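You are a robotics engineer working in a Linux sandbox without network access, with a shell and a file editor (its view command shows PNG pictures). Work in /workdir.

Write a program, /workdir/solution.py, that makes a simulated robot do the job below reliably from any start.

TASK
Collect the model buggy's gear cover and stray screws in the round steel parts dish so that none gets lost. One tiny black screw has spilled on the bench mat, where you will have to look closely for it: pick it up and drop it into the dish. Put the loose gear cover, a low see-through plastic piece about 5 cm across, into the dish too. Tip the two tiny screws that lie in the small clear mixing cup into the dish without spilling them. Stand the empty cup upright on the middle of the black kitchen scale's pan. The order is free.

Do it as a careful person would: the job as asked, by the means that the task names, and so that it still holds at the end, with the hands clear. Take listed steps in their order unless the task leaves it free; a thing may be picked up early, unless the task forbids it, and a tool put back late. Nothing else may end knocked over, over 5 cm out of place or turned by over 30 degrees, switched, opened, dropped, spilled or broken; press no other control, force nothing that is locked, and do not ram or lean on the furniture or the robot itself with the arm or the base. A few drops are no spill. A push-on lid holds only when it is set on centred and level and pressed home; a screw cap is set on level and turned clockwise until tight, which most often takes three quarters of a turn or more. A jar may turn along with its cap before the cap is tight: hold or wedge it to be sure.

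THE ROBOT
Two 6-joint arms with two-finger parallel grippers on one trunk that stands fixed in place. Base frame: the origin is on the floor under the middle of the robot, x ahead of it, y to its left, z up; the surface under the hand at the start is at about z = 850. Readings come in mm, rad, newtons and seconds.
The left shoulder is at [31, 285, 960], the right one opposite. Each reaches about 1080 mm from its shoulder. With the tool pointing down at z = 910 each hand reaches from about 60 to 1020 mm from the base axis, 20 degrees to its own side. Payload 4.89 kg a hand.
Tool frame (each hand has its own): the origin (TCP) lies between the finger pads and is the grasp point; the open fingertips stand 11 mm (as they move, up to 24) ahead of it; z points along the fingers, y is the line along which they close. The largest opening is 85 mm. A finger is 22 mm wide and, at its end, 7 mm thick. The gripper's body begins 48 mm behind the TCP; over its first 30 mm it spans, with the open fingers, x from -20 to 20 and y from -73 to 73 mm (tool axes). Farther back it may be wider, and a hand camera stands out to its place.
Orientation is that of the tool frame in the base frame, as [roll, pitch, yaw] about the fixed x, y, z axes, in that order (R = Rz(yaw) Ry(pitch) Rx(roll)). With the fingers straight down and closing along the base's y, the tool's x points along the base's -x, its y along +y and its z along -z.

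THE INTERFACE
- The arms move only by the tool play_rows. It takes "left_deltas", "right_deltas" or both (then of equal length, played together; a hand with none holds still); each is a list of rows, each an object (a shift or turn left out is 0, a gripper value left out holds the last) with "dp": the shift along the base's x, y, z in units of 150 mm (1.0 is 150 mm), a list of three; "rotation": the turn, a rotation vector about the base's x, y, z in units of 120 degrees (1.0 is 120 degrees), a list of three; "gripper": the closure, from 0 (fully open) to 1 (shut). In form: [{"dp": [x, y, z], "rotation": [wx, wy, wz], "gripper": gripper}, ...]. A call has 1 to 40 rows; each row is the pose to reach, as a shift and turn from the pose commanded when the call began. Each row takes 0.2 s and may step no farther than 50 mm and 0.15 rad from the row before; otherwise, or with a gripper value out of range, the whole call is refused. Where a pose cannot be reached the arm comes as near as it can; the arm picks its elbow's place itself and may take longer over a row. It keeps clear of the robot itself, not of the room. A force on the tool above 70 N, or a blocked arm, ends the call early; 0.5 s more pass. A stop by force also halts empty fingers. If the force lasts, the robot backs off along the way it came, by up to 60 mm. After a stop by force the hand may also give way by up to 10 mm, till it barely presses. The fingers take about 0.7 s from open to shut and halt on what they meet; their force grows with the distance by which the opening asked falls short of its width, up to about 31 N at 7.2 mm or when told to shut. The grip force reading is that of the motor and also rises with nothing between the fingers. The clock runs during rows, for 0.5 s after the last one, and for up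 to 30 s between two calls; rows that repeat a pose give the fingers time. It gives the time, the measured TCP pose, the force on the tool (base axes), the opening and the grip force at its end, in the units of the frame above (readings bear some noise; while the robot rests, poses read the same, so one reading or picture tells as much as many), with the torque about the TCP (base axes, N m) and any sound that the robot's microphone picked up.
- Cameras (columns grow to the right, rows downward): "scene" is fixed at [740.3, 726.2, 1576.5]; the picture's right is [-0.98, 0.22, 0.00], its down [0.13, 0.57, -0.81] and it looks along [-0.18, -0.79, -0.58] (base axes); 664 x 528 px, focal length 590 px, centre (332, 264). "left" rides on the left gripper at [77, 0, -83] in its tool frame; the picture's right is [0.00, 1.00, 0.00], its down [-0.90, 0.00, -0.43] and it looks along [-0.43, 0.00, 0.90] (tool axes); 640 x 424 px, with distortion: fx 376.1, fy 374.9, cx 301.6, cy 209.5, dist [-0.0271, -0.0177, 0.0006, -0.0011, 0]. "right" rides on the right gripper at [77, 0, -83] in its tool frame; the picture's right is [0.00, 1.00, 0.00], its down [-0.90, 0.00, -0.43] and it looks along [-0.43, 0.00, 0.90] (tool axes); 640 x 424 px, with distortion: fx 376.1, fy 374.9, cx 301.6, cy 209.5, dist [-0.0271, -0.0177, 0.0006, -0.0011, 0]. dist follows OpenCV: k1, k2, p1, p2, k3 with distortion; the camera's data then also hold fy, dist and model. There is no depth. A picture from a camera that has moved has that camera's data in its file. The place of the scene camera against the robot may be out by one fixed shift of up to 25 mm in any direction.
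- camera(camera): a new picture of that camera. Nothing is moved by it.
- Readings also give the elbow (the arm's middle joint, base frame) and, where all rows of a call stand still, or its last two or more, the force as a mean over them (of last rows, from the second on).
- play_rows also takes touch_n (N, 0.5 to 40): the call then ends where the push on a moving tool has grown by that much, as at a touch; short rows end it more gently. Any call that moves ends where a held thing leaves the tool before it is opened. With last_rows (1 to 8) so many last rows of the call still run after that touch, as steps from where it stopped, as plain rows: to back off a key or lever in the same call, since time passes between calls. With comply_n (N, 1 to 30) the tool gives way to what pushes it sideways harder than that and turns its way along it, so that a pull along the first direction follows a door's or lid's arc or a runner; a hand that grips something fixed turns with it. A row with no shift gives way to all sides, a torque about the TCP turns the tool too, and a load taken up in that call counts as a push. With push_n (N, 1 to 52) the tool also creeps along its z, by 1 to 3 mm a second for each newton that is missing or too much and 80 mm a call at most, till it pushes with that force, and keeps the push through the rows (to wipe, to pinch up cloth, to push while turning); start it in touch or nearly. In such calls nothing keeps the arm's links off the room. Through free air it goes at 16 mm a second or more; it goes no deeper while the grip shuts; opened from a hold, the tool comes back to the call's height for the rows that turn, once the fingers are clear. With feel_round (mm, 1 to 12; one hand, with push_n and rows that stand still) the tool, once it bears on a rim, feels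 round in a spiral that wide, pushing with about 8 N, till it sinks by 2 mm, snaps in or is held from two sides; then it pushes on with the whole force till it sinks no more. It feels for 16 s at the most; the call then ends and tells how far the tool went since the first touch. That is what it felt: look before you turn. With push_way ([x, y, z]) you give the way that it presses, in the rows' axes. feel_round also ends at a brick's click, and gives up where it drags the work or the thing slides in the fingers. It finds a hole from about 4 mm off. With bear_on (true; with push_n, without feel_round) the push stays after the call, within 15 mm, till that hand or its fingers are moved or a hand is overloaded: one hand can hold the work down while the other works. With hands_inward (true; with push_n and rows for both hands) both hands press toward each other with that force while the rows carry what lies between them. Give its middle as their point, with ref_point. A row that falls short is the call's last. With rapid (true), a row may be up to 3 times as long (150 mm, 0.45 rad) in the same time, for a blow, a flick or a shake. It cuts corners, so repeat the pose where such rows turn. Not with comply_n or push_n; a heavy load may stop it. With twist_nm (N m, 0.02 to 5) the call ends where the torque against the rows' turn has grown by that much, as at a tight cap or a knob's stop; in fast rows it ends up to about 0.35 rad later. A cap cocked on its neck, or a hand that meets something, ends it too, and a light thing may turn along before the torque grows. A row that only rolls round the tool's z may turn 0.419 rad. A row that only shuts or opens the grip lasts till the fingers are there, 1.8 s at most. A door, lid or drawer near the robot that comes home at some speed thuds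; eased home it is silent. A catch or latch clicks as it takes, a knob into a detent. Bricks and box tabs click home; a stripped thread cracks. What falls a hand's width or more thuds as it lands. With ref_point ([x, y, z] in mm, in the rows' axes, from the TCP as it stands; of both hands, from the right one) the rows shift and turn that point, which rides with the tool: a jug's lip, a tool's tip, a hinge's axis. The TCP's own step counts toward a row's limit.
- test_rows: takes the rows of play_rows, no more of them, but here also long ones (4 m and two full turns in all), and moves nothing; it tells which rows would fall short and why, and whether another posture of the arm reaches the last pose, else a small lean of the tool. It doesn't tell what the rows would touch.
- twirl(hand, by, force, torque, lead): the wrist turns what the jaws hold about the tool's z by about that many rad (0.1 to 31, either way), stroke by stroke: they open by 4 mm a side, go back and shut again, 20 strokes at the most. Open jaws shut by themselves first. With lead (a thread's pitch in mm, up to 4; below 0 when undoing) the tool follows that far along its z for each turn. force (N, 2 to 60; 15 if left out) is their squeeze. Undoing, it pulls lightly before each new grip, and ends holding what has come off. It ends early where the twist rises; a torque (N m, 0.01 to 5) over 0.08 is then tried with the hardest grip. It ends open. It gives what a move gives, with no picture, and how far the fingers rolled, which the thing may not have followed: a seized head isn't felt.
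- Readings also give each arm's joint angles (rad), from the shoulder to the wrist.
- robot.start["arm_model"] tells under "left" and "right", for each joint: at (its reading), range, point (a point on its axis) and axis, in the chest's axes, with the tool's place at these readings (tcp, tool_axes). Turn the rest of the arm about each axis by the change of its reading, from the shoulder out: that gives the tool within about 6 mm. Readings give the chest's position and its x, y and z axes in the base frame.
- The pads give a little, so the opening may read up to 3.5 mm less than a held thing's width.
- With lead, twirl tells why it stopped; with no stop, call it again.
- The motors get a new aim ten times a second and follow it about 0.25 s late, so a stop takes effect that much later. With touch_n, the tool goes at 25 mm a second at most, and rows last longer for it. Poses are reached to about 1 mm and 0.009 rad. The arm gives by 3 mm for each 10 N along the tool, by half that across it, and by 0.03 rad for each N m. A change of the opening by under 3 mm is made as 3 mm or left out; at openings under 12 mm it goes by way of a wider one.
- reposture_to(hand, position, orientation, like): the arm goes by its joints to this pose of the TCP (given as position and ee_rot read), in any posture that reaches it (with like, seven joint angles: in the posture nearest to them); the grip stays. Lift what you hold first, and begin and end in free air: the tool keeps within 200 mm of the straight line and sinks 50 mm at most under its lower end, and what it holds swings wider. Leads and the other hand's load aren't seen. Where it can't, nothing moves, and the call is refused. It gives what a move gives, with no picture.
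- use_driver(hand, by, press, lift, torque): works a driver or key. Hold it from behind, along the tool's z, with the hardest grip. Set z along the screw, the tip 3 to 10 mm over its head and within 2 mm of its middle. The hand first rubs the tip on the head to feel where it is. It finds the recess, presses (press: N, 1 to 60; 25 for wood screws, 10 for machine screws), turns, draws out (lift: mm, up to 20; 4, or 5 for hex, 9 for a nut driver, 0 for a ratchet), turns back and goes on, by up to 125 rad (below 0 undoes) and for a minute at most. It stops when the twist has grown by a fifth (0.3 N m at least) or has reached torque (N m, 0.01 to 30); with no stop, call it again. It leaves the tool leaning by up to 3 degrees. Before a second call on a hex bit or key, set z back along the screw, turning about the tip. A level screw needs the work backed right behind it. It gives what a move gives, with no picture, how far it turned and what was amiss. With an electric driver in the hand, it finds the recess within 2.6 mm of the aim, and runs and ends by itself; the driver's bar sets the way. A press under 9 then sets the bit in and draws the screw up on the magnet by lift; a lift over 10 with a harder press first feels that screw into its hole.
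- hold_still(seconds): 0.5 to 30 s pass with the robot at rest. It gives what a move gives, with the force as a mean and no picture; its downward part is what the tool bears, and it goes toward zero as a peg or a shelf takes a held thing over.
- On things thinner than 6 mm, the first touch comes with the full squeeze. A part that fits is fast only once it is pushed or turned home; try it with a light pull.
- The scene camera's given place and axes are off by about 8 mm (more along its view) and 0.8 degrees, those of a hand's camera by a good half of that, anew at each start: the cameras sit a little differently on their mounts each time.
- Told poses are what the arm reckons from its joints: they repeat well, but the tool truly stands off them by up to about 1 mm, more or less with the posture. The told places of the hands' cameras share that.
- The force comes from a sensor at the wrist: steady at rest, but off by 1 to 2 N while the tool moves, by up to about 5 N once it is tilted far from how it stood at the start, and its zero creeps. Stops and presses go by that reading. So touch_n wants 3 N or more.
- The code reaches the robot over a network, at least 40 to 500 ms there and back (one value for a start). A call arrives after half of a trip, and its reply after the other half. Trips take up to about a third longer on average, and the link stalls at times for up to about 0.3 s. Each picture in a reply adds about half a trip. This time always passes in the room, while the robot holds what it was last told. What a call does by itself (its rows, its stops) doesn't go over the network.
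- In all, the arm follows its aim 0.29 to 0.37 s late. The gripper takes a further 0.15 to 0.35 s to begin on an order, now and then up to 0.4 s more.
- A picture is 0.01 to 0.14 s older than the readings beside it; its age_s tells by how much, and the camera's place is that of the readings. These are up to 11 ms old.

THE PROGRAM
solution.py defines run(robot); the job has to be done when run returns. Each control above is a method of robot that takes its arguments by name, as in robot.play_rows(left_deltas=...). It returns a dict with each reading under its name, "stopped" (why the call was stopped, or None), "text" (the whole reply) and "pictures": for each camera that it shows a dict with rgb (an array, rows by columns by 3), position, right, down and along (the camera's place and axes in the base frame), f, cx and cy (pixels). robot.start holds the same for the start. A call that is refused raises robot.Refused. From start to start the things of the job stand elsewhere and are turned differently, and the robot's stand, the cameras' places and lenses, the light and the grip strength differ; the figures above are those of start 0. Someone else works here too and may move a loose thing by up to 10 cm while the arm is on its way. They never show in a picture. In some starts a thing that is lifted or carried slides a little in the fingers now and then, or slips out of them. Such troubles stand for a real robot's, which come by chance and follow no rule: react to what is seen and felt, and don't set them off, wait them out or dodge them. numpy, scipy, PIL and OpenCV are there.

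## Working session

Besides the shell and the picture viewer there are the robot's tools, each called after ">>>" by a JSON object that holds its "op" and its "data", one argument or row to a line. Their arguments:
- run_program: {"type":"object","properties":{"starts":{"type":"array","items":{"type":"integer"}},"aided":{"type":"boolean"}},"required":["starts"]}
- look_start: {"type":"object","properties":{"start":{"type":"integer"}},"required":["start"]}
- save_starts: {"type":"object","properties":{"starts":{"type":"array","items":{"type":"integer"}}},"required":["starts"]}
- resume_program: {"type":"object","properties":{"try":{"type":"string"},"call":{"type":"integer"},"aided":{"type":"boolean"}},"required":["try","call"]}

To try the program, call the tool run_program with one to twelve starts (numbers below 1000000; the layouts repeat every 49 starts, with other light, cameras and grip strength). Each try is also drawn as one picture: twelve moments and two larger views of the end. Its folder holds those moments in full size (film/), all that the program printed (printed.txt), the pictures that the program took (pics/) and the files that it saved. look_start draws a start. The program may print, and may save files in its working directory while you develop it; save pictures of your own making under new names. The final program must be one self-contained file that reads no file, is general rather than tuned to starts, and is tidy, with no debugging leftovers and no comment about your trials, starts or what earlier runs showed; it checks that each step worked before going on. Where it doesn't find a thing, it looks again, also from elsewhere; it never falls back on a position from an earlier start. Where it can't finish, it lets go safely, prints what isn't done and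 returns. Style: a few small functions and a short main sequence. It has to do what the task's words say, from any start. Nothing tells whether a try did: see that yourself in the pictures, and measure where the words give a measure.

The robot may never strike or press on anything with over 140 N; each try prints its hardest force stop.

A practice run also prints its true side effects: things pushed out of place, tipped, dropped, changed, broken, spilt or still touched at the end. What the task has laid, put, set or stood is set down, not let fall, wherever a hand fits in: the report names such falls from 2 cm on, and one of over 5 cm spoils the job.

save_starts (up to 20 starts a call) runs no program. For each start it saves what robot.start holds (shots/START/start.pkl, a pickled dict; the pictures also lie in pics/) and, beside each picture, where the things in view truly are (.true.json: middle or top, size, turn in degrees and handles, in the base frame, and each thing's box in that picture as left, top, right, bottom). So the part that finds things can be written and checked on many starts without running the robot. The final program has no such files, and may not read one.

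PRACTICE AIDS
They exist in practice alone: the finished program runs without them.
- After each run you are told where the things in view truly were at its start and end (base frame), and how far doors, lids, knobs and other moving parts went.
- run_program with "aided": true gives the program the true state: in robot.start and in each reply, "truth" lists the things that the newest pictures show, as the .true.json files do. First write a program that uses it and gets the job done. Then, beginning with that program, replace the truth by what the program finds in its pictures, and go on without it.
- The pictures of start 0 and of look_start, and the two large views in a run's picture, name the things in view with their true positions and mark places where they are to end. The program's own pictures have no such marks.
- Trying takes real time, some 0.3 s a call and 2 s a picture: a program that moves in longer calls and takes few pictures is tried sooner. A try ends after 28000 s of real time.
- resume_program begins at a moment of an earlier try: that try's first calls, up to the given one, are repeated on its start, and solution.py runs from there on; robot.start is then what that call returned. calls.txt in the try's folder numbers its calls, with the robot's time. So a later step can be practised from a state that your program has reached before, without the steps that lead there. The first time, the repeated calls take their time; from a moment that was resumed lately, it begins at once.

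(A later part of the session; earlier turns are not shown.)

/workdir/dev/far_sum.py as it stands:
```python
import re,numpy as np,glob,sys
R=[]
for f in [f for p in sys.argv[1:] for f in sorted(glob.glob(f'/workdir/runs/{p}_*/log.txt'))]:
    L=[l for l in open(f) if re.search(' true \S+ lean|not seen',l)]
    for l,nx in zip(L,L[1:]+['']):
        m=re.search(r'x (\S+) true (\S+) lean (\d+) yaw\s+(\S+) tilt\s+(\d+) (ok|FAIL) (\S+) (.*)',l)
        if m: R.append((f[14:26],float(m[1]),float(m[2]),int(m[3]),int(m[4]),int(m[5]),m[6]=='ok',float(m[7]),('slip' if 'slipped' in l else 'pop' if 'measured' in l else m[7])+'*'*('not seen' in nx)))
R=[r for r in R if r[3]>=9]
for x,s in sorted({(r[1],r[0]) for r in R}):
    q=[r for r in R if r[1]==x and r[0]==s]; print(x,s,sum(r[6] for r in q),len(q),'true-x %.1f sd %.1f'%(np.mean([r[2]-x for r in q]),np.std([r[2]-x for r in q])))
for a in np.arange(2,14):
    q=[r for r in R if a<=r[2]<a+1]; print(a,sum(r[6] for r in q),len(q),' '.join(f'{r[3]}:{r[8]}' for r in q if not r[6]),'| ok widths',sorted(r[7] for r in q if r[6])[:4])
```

>>> {"op": "run_program", "data": {
  "starts": [52,199,14],
  "aided": true
}}

```text
start 52: the program ran to its end; ended at 1103 s after 665 calls; force stops 0; side effects: none; picture: runs/022_start52/film.png
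truly, at the start (base frame, mm): steel parts dish middle [570.0, -195.0, 871.0], turned -74.0 degrees; clear gear cover middle [785.0, 60.0, 858.0], turned -132.0 degrees; mixing cup middle [692.0, 32.0, 878.0], turned 54.0 degrees; kitchen scale pan top [608.0, 240.0, 868.0], turned -90.0 degrees; kitchen scale tare button middle [504.0, 185.0, 869.0], slid to -0.0 (shut 0.0, open 2.0); kitchen scale middle [590.0, 240.0, 859.0], turned -90.0 degrees
truly, at the end (base frame, mm): motor screw middle [893.0, 23.0, 852.0], turned -148.0 degrees; steel parts dish middle [570.0, -195.0, 871.0], turned -74.0 degrees; clear gear cover middle [785.0, 60.0, 858.0], turned -132.0 degrees; mixing cup middle [692.0, 32.0, 878.0], turned 54.0 degrees; kitchen scale pan top [608.0, 240.0, 868.0], turned -90.0 degrees; pinion gear middle [892.0, 44.0, 854.0], turned 112.0 degrees; cross wrench middle [865.0, -29.0, 854.0], turned -104.0 degrees; body clip middle [970.0, -10.0, 850.0], turned 165.0 degrees; antenna tube middle [907.0, 111.0, 852.0], turned -111.0 degrees; body clip middle [985.0, -4.0, 850.0], turned 169.0 degrees; wheel nut middle [967.0, 147.0, 880.0], turned 0.0 degrees; rear axle middle [967.0, 154.0, 880.0], turned to -0.0 degrees (shut 0.0, open 360.0); spiked rear wheel middle [967.0, 155.0, 880.0], turned 0.0 degrees; ribbed front wheel middle [790.0, 150.0, 877.0], turned 0.0 degrees; drag link middle [829.0, 207.0, 879.0], slid to -0.0 (shut -6.0, open 6.0); front suspension arm middle [788.0, 187.0, 875.0], turned to -0.1 degrees (shut -2.0, open 11.0)
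truly, parts that move: kitchen scale tare button slides from 0 (shut) to 2 (open) mm: -0 at the start, -0 to -0 on the way, -0 at the end; steering knuckle turns from -25 (shut) to 25 (open) degrees: -0 at the start, -0 to -0 on the way, -0 at the end; front suspension arm turns from -2 (shut) to 11 (open) degrees: -0.1 at the start, -0.1 to -0.1 on the way, -0.1 at the end; tie rod slides from -7 (shut) to 7 (open) mm: -0 at the start, -0 to -0 on the way, -0 at the end; servo tester switch slides from 0 (shut) to 8 (open) mm: 0 at the start, 0 to 0 on the way, 0 at the end; servo tester knob turns from -70 (shut) to 70 (open) degrees: -0 at the start, -0 to -0 on the way, -0 at the end; steering bellcrank turns from -25 (shut) to 25 (open) degrees: -0 at the start, -0 to -0 on the way, -0 at the end; front suspension arm turns from -2 (shut) to 11 (open) degrees: -0.1 at the start, -0.1 to -0.1 on the way, -0.1 at the end
end 1103s 84 pics

start 199: the program ran to its end; ended at 1223 s after 717 calls; force stops 0; side effects: none; picture: runs/022_start199/film.png
truly, at the start (base frame, mm): steel parts dish middle [570.0, -195.0, 871.0], turned -74.0 degrees; clear gear cover middle [785.0, 60.0, 858.0], turned -132.0 degrees; mixing cup middle [692.0, 32.0, 878.0], turned 54.0 degrees; kitchen scale pan top [608.0, 240.0, 868.0], turned -90.0 degrees; kitchen scale tare button middle [504.0, 185.0, 869.0], slid to -0.0 (shut 0.0, open 2.0); kitchen scale middle [590.0, 240.0, 859.0], turned -90.0 degrees; front suspension arm middle [786.0, 264.0, 875.0], turned to -0.1 degrees (shut -2.0, open 11.0); steering knuckle middle [788.0, 291.0, 877.0], turned to -0.0 degrees (shut -25.0, open 25.0); ribbed front wheel middle [788.0, 298.0, 877.0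], turned -3.0 degrees; front suspension arm middle [788.0, 187.0, 875.0], turned to -0.1 degrees (shut -2.0, open 11.0); tie rod middle [802.0, 268.0, 877.0], slid to -0.0 (shut -7.0, open 7.0); steering knuckle middle [790.0, 159.0, 877.0], turned to -0.0 degrees (shut -25.0, open 25.0); ribbed front wheel middle [790.0, 150.0, 877.0], turned 0.0 degrees; steering rack middle [803.0, 226.0, 870.0], slid to -0.0 (shut -7.0, open 7.0); tie rod middle [805.0, 182.0, 877.0], slid to -0.0 (shut -7.0, open 7.0)
truly, at the end (base frame, mm): motor screw middle [927.0, 4.0, 852.0], turned 143.0 degrees; steel parts dish middle [570.0, -195.0, 871.0], turned -74.0 degrees; clear gear cover middle [785.0, 60.0, 858.0], turned -132.0 degrees; mixing cup middle [692.0, 32.0, 878.0], turned 54.0 degrees; body clip middle [970.0, -10.0, 850.0], turned 165.0 degrees; pinion gear middle [892.0, 44.0, 854.0], turned 110.0 degrees; body clip middle [985.0, -4.0, 850.0], turned 169.0 degrees; cross wrench middle [865.0, -29.0, 854.0], turned -104.0 degrees; antenna tube middle [907.0, 111.0, 852.0], turned -111.0 degrees; wheel nut middle [967.0, 147.0, 880.0], turned 0.0 degrees; rear axle middle [967.0, 154.0, 880.0], turned to -0.0 degrees (shut 0.0, open 360.0); spiked rear wheel middle [967.0, 155.0, 880.0], turned 0.0 degrees; rear suspension arm middle [959.0, 183.0, 878.0], turned to -0.0 degrees (shut -2.0, open 11.0); brushed motor middle [840.0, -170.0, 866.0], turned -90.0 degrees; ribbed front wheel middle [790.0, 150.0, 877.0], turned 0.0 degrees; run-in stand switch middle [941.0, -198.0, 880.0], slid to 0.0 (shut 0.0, open 8.0)
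truly, parts that move: kitchen scale tare button slides from 0 (shut) to 2 (open) mm: -0 at the start, -0 to -0 on the way, -0 at the end; front suspension arm turns from -2 (shut) to 11 (open) degrees: -0.1 at the start, -0.1 to -0.1 on the way, -0.1 at the end; steering knuckle turns from -25 (shut) to 25 (open) degrees: -0 at the start, -0 to -0 on the way, -0 at the end; front suspension arm turns from -2 (shut) to 11 (open) degrees: -0.1 at the start, -0.1 to -0.1 on the way, -0.1 at the end; tie rod slides from -7 (shut) to 7 (open) mm: -0 at the start, -0 to -0 on the way, -0 at the end; steering knuckle turns from -25 (shut) to 25 (open) degrees: -0 at the start, -0 to -0 on the way, -0 at the end; steering rack slides from -7 (shut) to 7 (open) mm: -0 at the start, -0 to -0 on the way, -0 at the end; steering knuckle turns from -25 (shut) to 25 (open) degrees: -0 at the start, -0 to -0 on the way, -0 at the end
end 1222s 84 pics

start 14: the program ran to its end; ended at 775 s after 359 calls; force stops 0; side effects: none; picture: runs/022_start14/film.png
truly, at the start (base frame, mm): steel parts dish middle [484.0, -207.0, 871.0], turned -93.0 degrees; clear gear cover middle [968.0, -110.0, 858.0], turned 136.0 degrees; mixing cup middle [415.0, -19.0, 878.0], turned 145.0 degrees; kitchen scale pan top [508.0, 190.0, 868.0], turned -90.0 degrees; kitchen scale middle [490.0, 190.0, 859.0], turned -90.0 degrees; kitchen scale tare button middle [404.0, 135.0, 869.0], slid to -0.0 (shut 0.0, open 2.0); front suspension arm middle [686.0, 214.0, 875.0], turned to -0.1 degrees (shut -2.0, open 11.0); steering knuckle middle [688.0, 241.0, 877.0], turned to -0.0 degrees (shut -25.0, open 25.0); ribbed front wheel middle [688.0, 248.0, 877.0],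 turned -3.0 degrees; front suspension arm middle [688.0, 137.0, 875.0], turned to -0.1 degrees (shut -2.0, open 11.0); tie rod middle [702.0, 218.0, 877.0], slid to -0.0 (shut -7.0, open 7.0); steering knuckle middle [690.0, 109.0, 877.0], turned to -0.0 degrees (shut -25.0, open 25.0); ribbed front wheel middle [690.0, 100.0, 877.0], turned 0.0 degrees; tie rod middle [705.0, 132.0, 877.0], slid to -0.0 (shut -7.0, open 7.0); steering bellcrank middle [714.0, 186.0, 872.0], turned to -0.0 degrees (shut -25.0, open 25.0); steering bellcrank middle [715.0, 166.0, 872.0], turned to -0.0 degrees (shut -25.0, open 25.0)
truly, at the end (base frame, mm): steel parts dish middle [484.0, -207.0, 871.0], turned -93.0 degrees; clear gear cover middle [968.0, -110.0, 858.0], turned 136.0 degrees; mixing cup middle [505.0, 194.0, 896.0], turned 176.0 degrees; kitchen scale pan top [508.0, 190.0, 868.0], turned -90.0 degrees; kitchen scale middle [490.0, 190.0, 859.0], turned -90.0 degrees; kitchen scale tare button middle [404.0, 135.0, 869.0], slid to -0.0 (shut 0.0, open 2.0); front suspension arm middle [686.0, 214.0, 875.0], turned to -0.1 degrees (shut -2.0, open 11.0); steering knuckle middle [688.0, 241.0, 877.0], turned to -0.0 degrees (shut -25.0, open 25.0); ribbed front wheel middle [688.0, 248.0, 877.0], turned -3.0 degrees; tie rod middle [702.0, 218.0, 877.0], slid to -0.0 (shut -7.0, open 7.0); front suspension arm middle [688.0, 137.0, 875.0], turned to -0.1 degrees (shut -2.0, open 11.0); steering bellcrank middle [714.0, 186.0, 872.0], turned to -0.0 degrees (shut -25.0, open 25.0); steering knuckle middle [690.0, 109.0, 877.0], turned to -0.0 degrees (shut -25.0, open 25.0); tie rod middle [705.0, 132.0, 877.0], slid to -0.0 (shut -7.0, open 7.0); steering bellcrank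 middle [715.0, 166.0, 872.0], turned to -0.0 degrees (shut -25.0, open 25.0); ribbed front wheel middle [690.0, 100.0, 877.0], turned 0.0 degrees
truly, parts that move: kitchen scale tare button slides from 0 (shut) to 2 (open) mm: -0 at the start, -0 to -0 on the way, -0 at the end; front suspension arm turns from -2 (shut) to 11 (open) degrees: -0.1 at the start, -0.1 to -0.1 on the way, -0.1 at the end; steering knuckle turns from -25 (shut) to 25 (open) degrees: -0 at the start, -0 to -0 on the way, -0 at the end; front suspension arm turns from -2 (shut) to 11 (open) degrees: -0.1 at the start, -0.1 to -0.1 on the way, -0.1 at the end; tie rod slides from -7 (shut) to 7 (open) mm: -0 at the start, -0 to -0 on the way, -0 at the end; steering knuckle turns from -25 (shut) to 25 (open) degrees: -0 at the start, -0 to -0 on the way, -0 at the end; steering bellcrank turns from -25 (shut) to 25 (open) degrees: -0 at the start, -0 to -0 on the way, -0 at the end; steering bellcrank turns from -25 (shut) to 25 (open) degrees: -0 at the start, -0 to -0 on the way, -0 at the end
232s empty_cup: the cup does not stand empty on the middle of the pan
439s empty_cup: the cup had fallen over
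492s empty_cup: the cup had fallen over
565s after 0 [506.0, 188.0, 896.0] 0
699s empty_cup: the cup had fallen over
752s empty_cup: the cup had fallen over
774s after 1 [505.0, 194.0, 896.0] 0
end 774s 80 pics
```

```bash
cd /workdir; python3 dev/far_sum.py 022 2>/dev/null; grep -E "cup lie|floor 16|grip 35|STOP|##|touch" runs/022_start14/log.txt | sed -e "s/'//g" -e 's/  */ /g' | cut -c1-130
```

```text
9.0 022_start199 2 31 true-x -0.7 sd 0.7
9.0 022_start52/ 1 21 true-x 0.2 sd 0.7
2 0 0  | ok widths []
3 0 0  | ok widths []
4 0 0  | ok widths []
5 0 0  | ok widths []
6 1 1  | ok widths [4.8]
7 0 12 9:4.8 13:4.4 13:4.4 13:4.4 13:4.4 13:4.4 13:4.4 13:4.4 13:4.4 13:4.4 13:4.8 12:2.5 | ok widths []
8 1 19 12:5.2 13:0.0 13:0.0 13:4.4 13:4.4 13:4.4 13:4.8 13:4.8 13:4.4 13:4.4 13:4.4 13:4.4 12:1.1 13:0.0 15:0.0 16:4.4 12:4.4 12:slip | ok widths [4.8]
9 1 16 13:1.2 13:5.2 14:slip 25:0.0 28:0.0* 29:slip 13:5.1 13:5.1 13:4.8 14:slip* 16:4.8 17:4.8 17:4.8 17:4.8 10:0.0 | ok widths [2.0]
10 0 4 13:1.1 14:5.1 13:5.1 17:4.8 | ok widths []
11 0 0  | ok widths []
12 0 0  | ok widths []
13 0 0  | ok widths []
 169.3 p29 touch [507. 188. 891. 54. 50.] [507. 188. 907. 53. 50.]
 196.7 p33 cup lie floor 18 0.11 [544.5 136.4 0. ] 0 err [123.5 -71.6] true {tilt: 0, yaw: 150.0}
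 221.2 p38 cup lie floor 18 0.33 [423. 179. 3.1] 84 err [ 2. -29.] true {tilt: 0, yaw: 150.0}
 232.2 p40 cup lie floor 18 0.65 [422. 210. 0.] 0 err [1. 2.] true {tilt: 0, yaw: 150.0}
 232.2 p40 floor 16 [0.03, 0.03, 0.00]
 232.2 p40 ## empty_cup: the cup does not stand empty on the middle of the pan
 255.5 p44 cup lie floor 18 0.56 [421. 209. 0.] 0 err [0. 1.] true {tilt: 0, yaw: 150.0}
 255.5 p44 floor 16 [0.01, 0.01, 0.00]
 278.4 p44 touch [507. 188. 891. 54. 50.] [506. 188. 907. 54. 50.]
 306.3 p48 cup lie floor 18 0.59 [507.9 192.2 0. ] 0 err [-0.1 2.2] true {tilt: 0, yaw: 143.0}
 306.3 p48 floor 16 [0.00, 0.00, 0.00]
 350.7 p50 cup lie floor 0 0.46 [410.1 -19.4 0.2] 84 err [2.1 2.6] true {tilt: 86, yaw: 104.0}
 364.7 p50 grip 35 43.9
 377.8 p50 touch [416. -13. 869. 49. -50.] [415. -13. 887. 48. -50.]
 406.7 p54 cup lie floor 0 0.29 [412.8 -13. 0. ] 180 err [0.8 3. ] true {tilt: 180, yaw: 138.0}
 418.7 p54 grip 35 43.7
 432.6 p54 touch [418. -7. 863. 49. -46.] [418. -7. 877. 49. -46.]
 439.1 p54 ## empty_cup: the cup had fallen over
 460.8 p58 cup lie floor 0 0.41 [413.6 -11.9 4. ] 84 err [0.6 2.1] true {tilt: 86, yaw: 139.0}
 471.6 p58 grip 35 43.2
 485.0 p58 touch [419. -6. 869. 49. -50.] [419. -6. 884. 49. -50.]
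 491.7 p58 ## empty_cup: the cup had fallen over
 512.3 p62 cup lie floor 0 0.38 [415.6 -9.9 0. ] 0 err [0.6 2.1] true {tilt: 0, yaw: 137.0}
 536.6 p62 touch [507. 188. 891. 54. 50.] [506. 188. 907. 54. 50.]
 564.6 p66 cup lie floor 18 0.60 [506.8 189.9 0. ] 0 err [0.8 1.9] true {tilt: 0, yaw: 141.0}
 564.6 p66 floor 16 [0.00, 0.00, 0.00]
 564.6 p66 ## after 0 [506.0, 188.0, 896.0] 0
 608.0 p68 cup lie floor 18 0.66 [508.6 181.9 0.3] 84 err [0.6 1.9] true {tilt: 86, yaw: 110.0}
 622.2 p68 grip 35 43.7
 636.0 p68 touch [505. 190. 887. 113. -50.] [506. 189. 906. 113. -50.]
 664.0 p72 cup lie floor 18 0.46 [505.8 191.7 0. ] 180 err [-0.2 1.7] true {tilt: 180, yaw: 170.0}
 677.4 p72 grip 35 43.9
 692.0 p72 touch [504. 199. 881. 104. -46.] [504. 199. 896. 104. -46.]
 698.6 p72 ## empty_cup: the cup had fallen over
 721.1 p76 cup lie floor 18 0.71 [506.1 193.9 4.9] 84 err [0.1 2.9] true {tilt: 86, yaw: -168.0}
 732.2 p76 grip 35 43.2
 745.6 p76 touch [503. 202. 887. 114. -50.] [503. 202. 902. 114. -50.]
 752.4 p76 ## empty_cup: the cup had fallen over
 774.2 p80 cup lie floor 18 0.60 [504.5 196. 0. ] 0 err [-0.5 2. ] true {tilt: 0, yaw: 176.0}
 774.2 p80 floor 16 [0.00, 0.00, 0.00]
 774.2 p80 ## after 1 [505.0, 194.0, 896.0] 0
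```

```bash
cd /workdir; for s in 52 199; do grep -E " true " runs/022_start$s/log.txt | sed -E 's/.* (ok|FAIL) [0-9.]+ ?/\1 /' | sed -E 's/ok .*/ok/' | sort | uniq -c; done; grep -E " true |not seen" runs/022_start52/log.txt | cut -c1-120 | grep -v "cannot reach" | head -24;  grep -E " true |not seen" runs/022_start199/log.txt | cut -c1-120 | grep -v "cannot reach"
```

```text
      2 FAIL l; the commanded pose is now the measured one
     16 FAIL the arm cannot reach its place
      9 FAIL the fingers have no sound hold of the screw
      2 FAIL the screw slipped out of the fingers
      1 ok
     22 FAIL the arm cannot reach its place
      5 FAIL the fingers have no sound hold of the screw
      2 FAIL the screw slipped out of the fingers
      2 ok
 121.7 p26 x 9.0 true 8.7 lean 12 yaw   62 tilt  74 FAIL 1.1 the fingers have no sound hold of the screw
 188.8 p30 x 9.0 true 8.4 lean 13 yaw   66 tilt  74 FAIL 0.0 the fingers have no sound hold of the screw
 407.9 p42 x 9.0 true 9.7 lean 14 yaw   88 tilt  74 FAIL 0.0 the screw slipped out of the fingers
 420.6 p44 not seen [916.0, -31.0, 852.0] 74
 471.6 p46 x 9.0 true 8.5 lean 15 yaw -100 tilt  74 FAIL 0.0 the fingers have no sound hold of the screw
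 691.3 p58 x 9.0 true 8.9 lean 17 yaw   92 tilt  74 ok 4.8 4.8
 804.5 p64 x 9.0 true 8.0 lean 12 yaw  145 tilt 180 FAIL 0.0 the screw slipped out of the fingers
 830.9 p66 x 9.0 true 9.7 lean 10 yaw  141 tilt  74 FAIL 0.0 the fingers have no sound hold of the screw
 859.1 p68 x 9.0 true 7.5 lean 7 yaw  116 tilt  74 FAIL 0.0 the fingers have no sound hold of the screw
 887.0 p70 x 9.0 true 7.0 lean 7 yaw  109 tilt  74 FAIL 0.0 the fingers have no sound hold of the screw
 951.0 p74 x 9.0 true 7.0 lean 7 yaw  -50 tilt  74 FAIL 0.0 l; the commanded pose is now the measured one
 976.7 p76 x 9.0 true 6.9 lean 6 yaw -157 tilt  74 FAIL 0.0 l; the commanded pose is now the measured one
1002.6 p78 x 9.0 true 7.1 lean 6 yaw   13 tilt  74 FAIL 0.0 the fingers have no sound hold of the screw
1068.6 p82 x 9.0 true 8.0 lean 7 yaw   44 tilt  74 FAIL 0.0 the fingers have no sound hold of the screw
1095.7 p84 x 9.0 true 5.7 lean 5 yaw   91 tilt  74 FAIL 0.0 the fingers have no sound hold of the screw
 166.8 p28 x 9.0 true 9.0 lean 13 yaw   91 tilt  74 FAIL 1.2 the fingers have no sound hold of the screw
 190.8 p30 x 9.0 true 8.9 lean 13 yaw   61 tilt  74 FAIL 0.0 the fingers have no sound hold of the screw
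 258.6 p34 x 9.0 true 8.8 lean 13 yaw   89 tilt  74 FAIL 0.0 the fingers have no sound hold of the screw
 291.1 p36 x 9.0 true 9.6 lean 14 yaw  -35 tilt 180 FAIL 0.0 the screw slipped out of the fingers
 318.1 p38 x 9.0 true 9.9 lean 25 yaw  -29 tilt  74 FAIL 0.0 the fingers have no sound hold of the screw
 346.1 p40 x 9.0 true 9.3 lean 28 yaw -133 tilt  74 FAIL 0.0 the fingers have no sound hold of the screw
 359.9 p42 not seen [1009.0, 31.0, 852.0] 74
 378.1 p42 x 9.0 true 9.0 lean 29 yaw  -17 tilt  74 ok 2.0 2.0
 381.3 p42 x 9.0 true 9.0 lean 29 yaw  -17 tilt  74 FAIL 0.0 the screw slipped out of the fingers
 455.8 p46 x 9.0 true 6.7 lean 9 yaw -163 tilt  74 ok 4.8 4.8
```

```bash
cd /workdir; awk '$1>805' runs/022_start52/log.txt | grep -E "grip pose|touch|grip 0|STOP|specks 1" | cut -c1-130 | sed 's/  */ /g' | awk 'NR<=44'
```

```text
 814.2 p65 specks 1 1.25 [898.2 4.6] [4.1 1.6 1.4] err [ 2.2 -0.4]
 817.9 p66 specks 1 1.25 [897.7 5.1] [4.4 1.8 1.4] err [1.7 0.1]
 817.9 p66 grip pose screw left [901. 6. 876. 24. 11.] turn 50 [1, 1, 1, -11]
 827.6 p66 touch [901. 6. 870. 24. 11.] [900. 6. 876. 24. 11.]
 830.9 p66 grip 0 0.0
 842.3 p67 specks 1 1.25 [897.7 11.1] [5.6 1.4 1.4] err [0.7 0.1]
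 846.0 p68 specks 1 1.25 [897.7 11.1] [5. 1.7 1.5] err [0.7 0.1]
 846.0 p68 grip pose screw left [901. 11. 876. -6. 7.] turn 20 [1, 1, -5, -11]
 855.8 p68 touch [901. 11. 870. -6. 7.] [901. 11. 876. -6. 7.]
 859.1 p68 grip 0 0.0
 870.4 p69 specks 1 1.25 [897.7 11.1] [5.6 1.7 1.4] err [0.7 0.1]
 874.1 p70 specks 1 1.25 [897.2 10.6] [5.6 1.7 1.7] err [ 0.2 -0.4]
 874.1 p70 grip pose screw left [901. 10. 876. -6. 7.] turn 20 [1, 1, -5, -11]
 883.6 p70 touch [901. 10. 870. -6. 7.] [901. 10. 875. -6. 7.]
 887.0 p70 grip 0 0.0
 895.5 p71 specks 1 1.25 [895.7 14.1] [5. 1.7 1.4] err [0.7 0.1]
 899.2 p72 specks 1 1.25 [896.7 13.6] [4.3 1.7 1.5] err [ 1.7 -0.4]
 899.2 p72 grip pose screw left [900. 14. 876. 4. 7.] turn 30 [1, 1, 1, -11]
 908.8 p72 touch [900. 14. 870. 4. 7.] [900. 14. 875. 4. 8.]
 912.0 p72 grip 0 4.8
 925.0 p72 touch [900. 14. 859. 4. 7.] [901. 14. 876. 4. 7.]
 934.5 p73 specks 1 1.25 [897.7 12.6] [5.7 1.4 1.3] err [ 0.7 -0.4]
 938.2 p74 specks 1 1.25 [897.2 12.6] [5.7 1.7 1.5] err [ 0.2 -0.4]
 938.2 p74 grip pose screw left [901. 12. 876. -6. 7.] turn 20 [1, 1, 1, -11]
 947.5 p74 touch [901. 12. 870. -6. 7.] [901. 12. 875. -6. 7.]
 951.0 p74 STOP stopped in row 4 (left hand): the held thing left the tool; the commanded pose is now the measured one [900.3, 12.
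 960.1 p75 specks 1 1.25 [898.2 18.8] [5.1 1.4 1.3] err [ 1.2 -0.2]
 963.8 p76 specks 1 1.25 [897.2 18.3] [5.2 1.6 1.4] err [ 0.2 -0.7]
 963.8 p76 grip pose screw left [900. 17. 876. -26. 7.] turn 0 [1, 1, 1, -11]
 973.5 p76 touch [900. 17. 870. -26. 7.] [900. 17. 875. -26. 7.]
 976.7 p76 STOP stopped in row 3 (left hand): the held thing left the tool; the commanded pose is now the measured one [900.1, 16.
 985.4 p77 specks 1 1.25 [897.7 26.3] [2.4 1.5 1.4] err [0.7 0.3]
 989.1 p78 specks 1 1.25 [898.2 25.8] [2.1 1.4 1.3] err [ 1.2 -0.2]
 989.1 p78 grip pose screw left [901. 24. 876. -25. 6.] turn 0 [1, 1, 1, 1]
 999.1 p78 touch [901. 24. 870. -25. 6.] [901. 24. 875. -25. 6.]
1002.6 p78 grip 0 0.0
1012.7 p79 specks 1 1.25 [897.2 24.3] [2.5 1.4 1.2] err [1.2 1.3]
1016.3 p80 specks 1 1.25 [897.2 23.8] [2.5 1.6 1.4] err [1.2 0.8]
1016.3 p80 grip pose screw left [900. 21. 876. -45. 6.] turn -20 [1, 1, 1, -10]
1026.9 p80 touch [900. 21. 870. -45. 6.] [900. 21. 875. -45. 6.]
1030.2 p80 grip 0 4.4
1043.3 p80 touch [899. 21. 859. -45. 6.] [899. 21. 875. -45. 6.]
1052.2 p81 specks 1 1.25 [897.2 24.3] [2.5 1.3 1.3] err [1.2 0.3]
1055.9 p82 specks 1 1.25 [897.2 24.3] [2.2 1.4 1.3] err [1.2 0.3]
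```

```bash
cd /workdir; wc -l dev/sol.py; cat dev/mk.sh; sed -n 1,330p dev/sol.py
```

```text
893 dev/sol.py
#!/bin/sh
cd /workdir; cat dev/sol.py dev/harness.py > solution.py; python3 -c "import ast;ast.parse(open('solution.py').read())" && echo built
"""Collect the stray screws and the gear cover in the parts dish, and stand the cup on the scale.

Lengths are in mm and angles in rad. A hand's pose is [x, y, z, heading, lean]: at lean 0 the
fingers point down and close across the heading; a lean swings their tips toward the heading.
Things are found by the way in which they hide or veil the weave of the bench mat.
"""
from collections import Counter, namedtuple
from contextlib import suppress
from functools import cached_property
from itertools import combinations, product, zip_longest

import cv2
import numpy as np
from scipy import ndimage as ndi
from scipy.optimize import least_squares
from scipy.spatial.transform import Rotation as Rot

MAT = 850.0
WEAVE = np.array([[0.0269, 0.0806], [0.0806, -0.0269]])  # the mat's checks, in cycles per mm
DISH_FLOOR, DISH_RIM, PAN_HEIGHT, CUP_HEIGHT = 14, 42, 18, 55  # above the mat
PAN_AHEAD = 18  # the pan's middle from the scale's, away from the display
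CAMERA = np.array([77.0, 0.0, -83.0])  # in the tool frame
CUP_LEAN, POUR_TILT, LYING = np.radians([50, 123, 84])  # the hand's lean at an upright cup; tilts of the cup
FAINT, CLEAR = 1.25, 2.9  # scores of a speck that may be a screw
OPEN, CELL, UP = 85.2, 2.0, np.array([0, 0, 1.0, 0, 0])
SURVEY = [(400, 390, 1130, 0), (560, 390, 1130, 0.3), (720, 390, 1130, 0), (860, 370, 1130, -0.3),
          (850, 130, 1130, -0.5), (720, 130, 1130, -0.3), (600, 130, 1130, -0.25), (560, 130, 1130, -0.25),
          (560, 130, 1130, 0), (540, 90, 1070, 0), (520, 130, 1070, 0.3), (400, 130, 1130, -0.3)]

# How a thing is held: the tool point that comes to it, that point's height, the opening before
# the grip and in it, the widths that prove a sound hold, and the radius of the load.
Grip = namedtuple('Grip', 'name point height wide tight widths bulk')
SCREW = Grip('screw', (9, 0, 24.3), 1, 18, 0, (1.3, 5.4), 5)
CUP = Grip('cup', (0, 0, 3), 37, 70, 37, (38.5, 52), 45)
FALLEN_CUP = Grip('cup', (0, 0, 11), 21, 70, 35, (36.5, 52), 45)
COVER = Grip('cover', (0, 0, 22.5), 2, 70, 25, (27.5, 60), 35)


class Mishap(Exception):
    """A step went wrong and has to be begun again."""


class Missing(Mishap):
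    """A thing was not found, so the whole bench has to be looked over again."""


class Places(dict):
    def __missing__(self, name):
        raise Missing(f'the {name} was not found')


# ---------------------------------------------------------------- geometry

def unit(angle):
    return np.array([np.cos(angle), np.sin(angle)])


def distance(a, b):
    return np.linalg.norm(np.asarray(a)[..., :2] - np.asarray(b)[..., :2], axis=-1)


def tool_axes(heading, lean):
    return Rot.from_euler('yz', [-lean, heading]).as_matrix() @ np.diag([-1.0, 1.0, -1.0])


def grid(centre, half, step):
    spans = [np.arange(-h, h + step / 2, step) + c for c, h in zip(centre, np.broadcast_to(half, 2))]
    return np.stack(np.meshgrid(*spans, indexing='ij'), -1)


CHART, FINE_CHART = (grid((700, -50), (460, 600), step) for step in (CELL, 1))  # the mapped part of the bench
PATCH = grid((0, 0), 170, CELL)  # the ground of a template


def chart_value(layer, points):
    cells = np.moveaxis(points[..., :2] - CHART[0, 0], -1, 0) / CELL
    return ndi.map_coordinates(layer, cells, order=0, mode='nearest')


def ring(inner, outer, points=PATCH):
    return (distance(points, (0, 0)) >= inner) & (distance(points, (0, 0)) <= outer)


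def box(length, width, angle, points=PATCH):
    along, across = points @ unit(angle), points @ unit(angle + np.pi / 2)
    return (np.abs(along) <= length / 2) & (np.abs(across) <= width / 2)


def oval(length, width, angle):
    return np.hypot(PATCH @ unit(angle) / length, PATCH @ unit(angle + np.pi / 2) / width) <= 0.5


def subdivide(poses, step, turn):
    """The way from the first pose through the others, in steps of limited shift and turn."""
    way = []
    for a, b in zip(poses, poses[1:]):
        count = max(np.linalg.norm((b - a)[:3]) / step, np.linalg.norm((b - a)[3:]) / turn, 1)
        way += list(np.linspace(a, b, int(np.ceil(count)) + 1)[1:])
    return way


def gripper_hull(opening):
    """Points on the fingers, their links, the palm, the camera and the wrist, in the tool frame."""
    tip, half = np.interp(opening, [17, 42, 68, 85], [24.3, 22.2, 16.8, 11.1]), opening / 2
    parts = [((-11, 0, 11), (half, half + 9), tip), ((-11, 11), (half, half + 20), tip - 36),
             ((-20, 0, 20), (0, 25, 45, 62 + opening / 8), tip - 58), ((-56, -30, 30), (0, 25), -84),
             ((65, 88), (0, 22), -85), ((100,), (0, 22), -106), ((-60, 0, 60), (0, 30, 60), -200)]
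    return np.array([(x, side * y, z) for xs, ys, z in parts for x in xs for y in ys for side in (1, -1)])


# ---------------------------------------------------------------- pictures

def blur(image, sigma):
    return cv2.GaussianBlur(image.astype(np.float32), (0, 0), sigma)


def local_mean(image, where, sigma):
    return blur(image * where, sigma) / (blur(where, sigma) + 1e-9)


def over(layer, region):
    """The mean of a layer under a template's region, for every place of the template."""
    return cv2.filter2D(layer, -1, region / region.sum(), borderType=cv2.BORDER_CONSTANT)


def peaks(score, points, least, apart):
    """The places of a score's local maxima, best first."""
    top = (score == ndi.maximum_filter(score, apart)) & (score > least)
    return list(points[top][np.argsort(-score[top])])


class View:
    """A hand camera's picture. `mount` corrects the camera's place: a shift, and a turn times 500."""

    def __init__(self, picture, mount, opening, bulk):
        self.picture, self.mount = picture, mount
        v, u = np.indices(picture['rgb'].shape[:2])
        side, gap = np.abs(u - picture['cx']), 1.55 * opening - 12
        fingers = (v > 240) & (side > gap) & (side < gap + 85 + 1.6 * (v - 240))
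        self.free = ~fingers & (np.hypot(side, v - 327) >= 3.7 * bulk)

    def frame(self, mount=None):
        mount = self.mount if mount is None else mount
        axes = np.array([self.picture[key] for key in ('right', 'down', 'along')], float).T
        return self.picture['position'] + axes @ mount[:3], axes @ Rot.from_rotvec(mount[3:] / 500).as_matrix()

    def flat(self, points, height=0):
        """The log colours of a level grid of points, and which of them are seen."""
        (eye, axes), lens = self.frame(), self.picture
        drop, step = eye[2] - MAT - height, points[1, 0, 0] - points[0, 0, 0]
        x, y, z = np.moveaxis((points - eye[:2]) @ axes[:2] - drop * axes[2], -1, 0)
        x, y = x / np.maximum(z, 1), y / np.maximum(z, 1)
        k1, k2, p1, p2, k3 = lens['dist']
        r2 = np.minimum(x * x + y * y, 2)
        gain = 1 + r2 * (k1 + r2 * (k2 + r2 * k3))
        u = (x * gain + 2 * p1 * x * y + p2 * (r2 + 2 * x * x)) * lens['f'] + lens['cx']
        v = (y * gain + 2 * p2 * x * y + p1 * (r2 + 2 * y * y)) * lens['fy'] + lens['cy']
        source = np.dstack([blur(lens['rgb'], max(150 * step / drop, 0.3)), self.free])
        flat = cv2.remap(source, u.astype(np.float32), v.astype(np.float32), cv2.INTER_LINEAR)
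        return np.log(flat[..., :3] + 15), (flat[..., 3] > 0.99) & (r2 < 2) & (distance(points, eye) < 1.9 * drop)

    def relief(self, points):
        """The fine light and shade on the mat, and where it is seen."""
        rgb, seen = self.flat(points)
        grey, step = rgb.mean(2), points[1, 0, 0] - points[0, 0, 0]
        return (grey - local_mean(grey, seen, 6 / step)) * seen, seen

    @cached_property
    def layers(self):
        """For each cell of the chart: is it seen, bare mat, veiled by clear plastic, bright?"""
        rgb, seen = self.flat(CHART)
        grey, relief = rgb.mean(2), self.relief(CHART)[0]

        def mean(image, mm=4.5, where=seen):
            return local_mean(image, where, mm / CELL)

        waves = [2 * np.pi * CHART @ k for k in WEAVE]
        weave = np.minimum(*[np.hypot(mean(relief * np.cos(w)), mean(relief * np.sin(w))) for w in waves])
        purity = 2 * weave / np.sqrt(mean(relief ** 2) + 1e-4)
        mat = ndi.minimum_filter((purity > 0.75) & seen, 5)
        mat &= weave > 0.85 * mean(weave, 40, mat)
        woven = weave > 0.68 * mean(weave, 30, mat)
        lift = mean(grey) - mean(grey, 30, mat)
        tint = np.hypot(*[mean(hue, 3) - mean(hue, 30, mat) for hue in np.moveaxis(np.diff(rgb), -1, 0)])
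        kinds = [seen, woven & (purity > 0.62), ~woven & (lift > 0.08) & (tint < 0.16), lift > 0.4]
        return (np.dstack(kinds) & ndi.minimum_filter(seen, 5)[..., None]).astype(np.uint8)

    def layers_at(self, height):
        """The layers as they lie behind the points of a level plane."""
        eye = self.frame()[0]
        zoom = 1 - height / (eye[2] - MAT)
        row, column = (1 - zoom) * (eye[:2] - CHART[0, 0]) / CELL
        return cv2.warpAffine(self.layers, np.array([[zoom, 0, column], [0, zoom, row]]), CHART.shape[1::-1])


def calibrate(views):
    """Fit a camera's mount so that the weave lies alike in all its views, from near pairs to far."""
    mount, corners = views[0].mount, np.argwhere(np.ones((46, 60)))[:, ::-1].astype(np.float32) * 10

    def apart(a, b):
        (p, s), (q, t) = a.frame(), b.frame()
        return np.linalg.norm(p - q) + 300 * Rot.from_matrix(s @ t.T).magnitude()

    def rays(view, cells):
        eye, axes = view.frame()
        return (np.c_[CHART[0, 0] + CELL * cells[:, ::-1], np.full(len(cells), MAT)] - eye) @ axes

    def landing(view, directions, trial):
        eye, axes = view.frame(trial)
        directions = directions @ axes.T
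        return eye[:2] + directions[:, :2] * (MAT - eye[2]) / directions[:, 2:]

    def misfit(change):
        trial = mount + change
        gaps = [(landing(a, p, trial) - landing(b, q, trial)).ravel() for a, b, p, q in pairs]
        return np.concatenate(gaps + [0.05 * trial])

    mount[:] = 0
    for reach in (105, 180, 270, 340):
        pairs, reliefs = [], {view: view.relief(CHART) for view in views}
        for a, b in (pair for pair in combinations(views, 2) if apart(*pair) < reach):
            shared = ndi.minimum_filter(reliefs[a][1] & reliefs[b][1], 19)
            p = corners[shared[:460:10, :600:10].ravel()]
            if len(p) > 10:
                images = [np.clip(128 + 150 * reliefs[view][0], 0, 255).astype(np.uint8) for view in (a, b)]
                q, found, error = cv2.calcOpticalFlowPyrLK(*images, p, None, winSize=(17, 17), maxLevel=0)
                good = (found[:, 0] > 0) & (error[:, 0] < 14)
                pairs.append((a, b, rays(a, p[good]), rays(b, q[good])))
        fit = least_squares(misfit, np.zeros(6), bounds=(-30 - mount, 30 - mount), loss='cauchy', f_scale=0.5)
        mount += 0.999 * fit.x
    if np.median(np.abs(fit.fun)) > 0.8:
        raise Mishap('the views of the mat do not fit together')


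def level(views, height):
    """The views' vote, from -1 to 1, on a level plane: is a point filled, veiled, bright?"""
    seen, bare, veiled, bright = np.moveaxis(sum(v.layers_at(height).astype(np.float32) for v in views), -1, 0)
    return np.array([seen - 2 * bare, 2 * veiled - seen, 2 * bright - seen]) / np.maximum(seen, 1)


def skyline(views):
    """How high things may stand in each cell: up to where some view sees bare mat behind them."""
    standing = np.array([~np.any([v.layers_at(h)[..., 1] for v in views], 0) for h in range(0, 240, 6)])
    tops = 6.0 * np.logical_and.accumulate(standing).sum(0)
    tops[:np.argmax(np.mean(tops == 0, 1) > 0.3) + 3] = 1  # before the bench's edge: nothing stands, but no mat lies
    return tops


# ---------------------------------------------------------------- finding things

def match_dish(views):
    filled, bright = level(views, DISH_RIM)[0], level(views, DISH_FLOOR)[2]
    yield (over(filled, ring(62, 80)) - over(filled, ring(82, 96)) + over(bright, ring(0, 58))) / 3, 0


def match_scale(views):
    filled = level(views, PAN_HEIGHT)[0]
    for angle in np.radians(range(-90, 90, 5)):
        yield (over(filled, box(226, 176, angle)) - over(filled, box(256, 206, angle) & ~box(230, 180, angle))) / 2, angle


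def match_cup(views):
    (filled, mouth, _), foot = level(views, CUP_HEIGHT - 2), level(views, 4)[1]
    yield (over(mouth, ring(0, 22)) + over(foot, ring(0, 16)) - over(filled, ring(25, 35))) / 3, 0


def match_cover(views):
    filled, veiled, _ = level(views, 4)
    for angle in np.radians(range(-90, 90, 15)):
        inside, around = oval(56, 40, angle), oval(80, 64, angle) & ~oval(62, 46, angle)
        yield (over(filled + veiled, inside) - over(filled, around)) / 3, angle


# For each thing: its templates, the least score from close by, the range to look from, and the aims along the heading.
THINGS = {'dish': (match_dish, 0.33, 225, [0]), 'scale': (match_scale, 0.7, 380, [-55, 55]),
          'cup': (match_cup, 0.65, 195, [0]), 'cover': (match_cover, 0.58, 170, [0])}


def find(name, views, allowed):
    """A thing's [x, y, angle] at its best match in the allowed cells, or None."""
    match, least = THINGS[name][:2]
    least = 0.5 if len(views) > 2 else least
    score, angle = max(((score * allowed, angle) for score, angle in match(views)), key=lambda m: m[0].max())
    return np.r_[peaks(score, CHART, least, 9)[0], angle] if score.max() > least else None


def pan_way(scale, views):
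    """The pan lies off the scale's middle, away from the display, which is bright in every view."""
    bright = level(views, PAN_HEIGHT)[2] > 0.7
    ends = [way * unit(scale[2]) for way in (1, -1)]
    display = [bright[box(24, 56, scale[2], CHART - scale[:2] + 80 * end)].mean() for end in ends]
    return ends[int(display[1] > display[0] + 0.1)]


def without_weave(relief, bare, step):
    """Flatten the peaks that the bare mat's pattern makes in a relief's spectrum."""
    def smooth(spectrum, width):
        return ndi.gaussian_filter(spectrum, width * step * np.array(bare.shape), mode='wrap')

    power = smooth(np.abs(np.fft.fft2(relief * blur(bare, 4 / step) ** 2)) ** 2, 0.008) + 1e-9
    gain = np.minimum(1, 1.2 * np.exp(smooth(np.log(power), 0.05)) / power)
    return np.fft.ifft2(np.fft.fft2(relief) * gain).real


def oddness(view, points, earlier=None):
    """What is left of a view without the weave, or without an earlier view, as multiples of the usual rest."""
    relief, seen = view.relief(points)
    step, bare = points[1, 0, 0] - points[0, 0, 0], chart_value(view.layers[..., 1], points) > 0
    if not bare.any():
        return 0 * relief, bare
    rest = without_weave(relief, bare, step) if earlier is None else relief - earlier.relief(points)[0]
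    return rest / (np.median(np.abs(rest[bare])) + 1e-9), ndi.minimum_filter(seen, int(12 / step), mode='constant')


def screws_on_mat(views, points, least, earlier=()):
    """Small, mostly dark specks that stand out from bare mat all round them, best first."""
    step, speck, stir, count = points[1, 0, 0] - points[0, 0, 0], 0, 0, 0
    for view, before in zip_longest(views, earlier):
        rest, seen = oddness(view, points, before)
        speck += seen * np.log(blur(rest ** 2 * np.where(rest < 0, 1, 0.3), 1.3 / step) + 1)
        stir += seen * np.log(blur(rest ** 2, 1.3 / step) + 1)
        count += seen
    enough, count = count > len(views) // 10, np.maximum(count, 1)
    around = cv2.dilate(np.where(enough, stir / count, 4), ring(6.5, 10, grid((0, 0), 10, step)).astype(np.uint8))
    score = np.exp((speck / count - np.maximum(around, 2.5)) / 2)
    bare = np.all([chart_value(over(level(group, 0)[0], ring(10, 20)), points) < -0.3 for group in (views, earlier) if group], 0)
    return peaks(score * bare * enough, points, least, int(12 / step))


def screws_on_floor(view, centre, radius, height, least):
```

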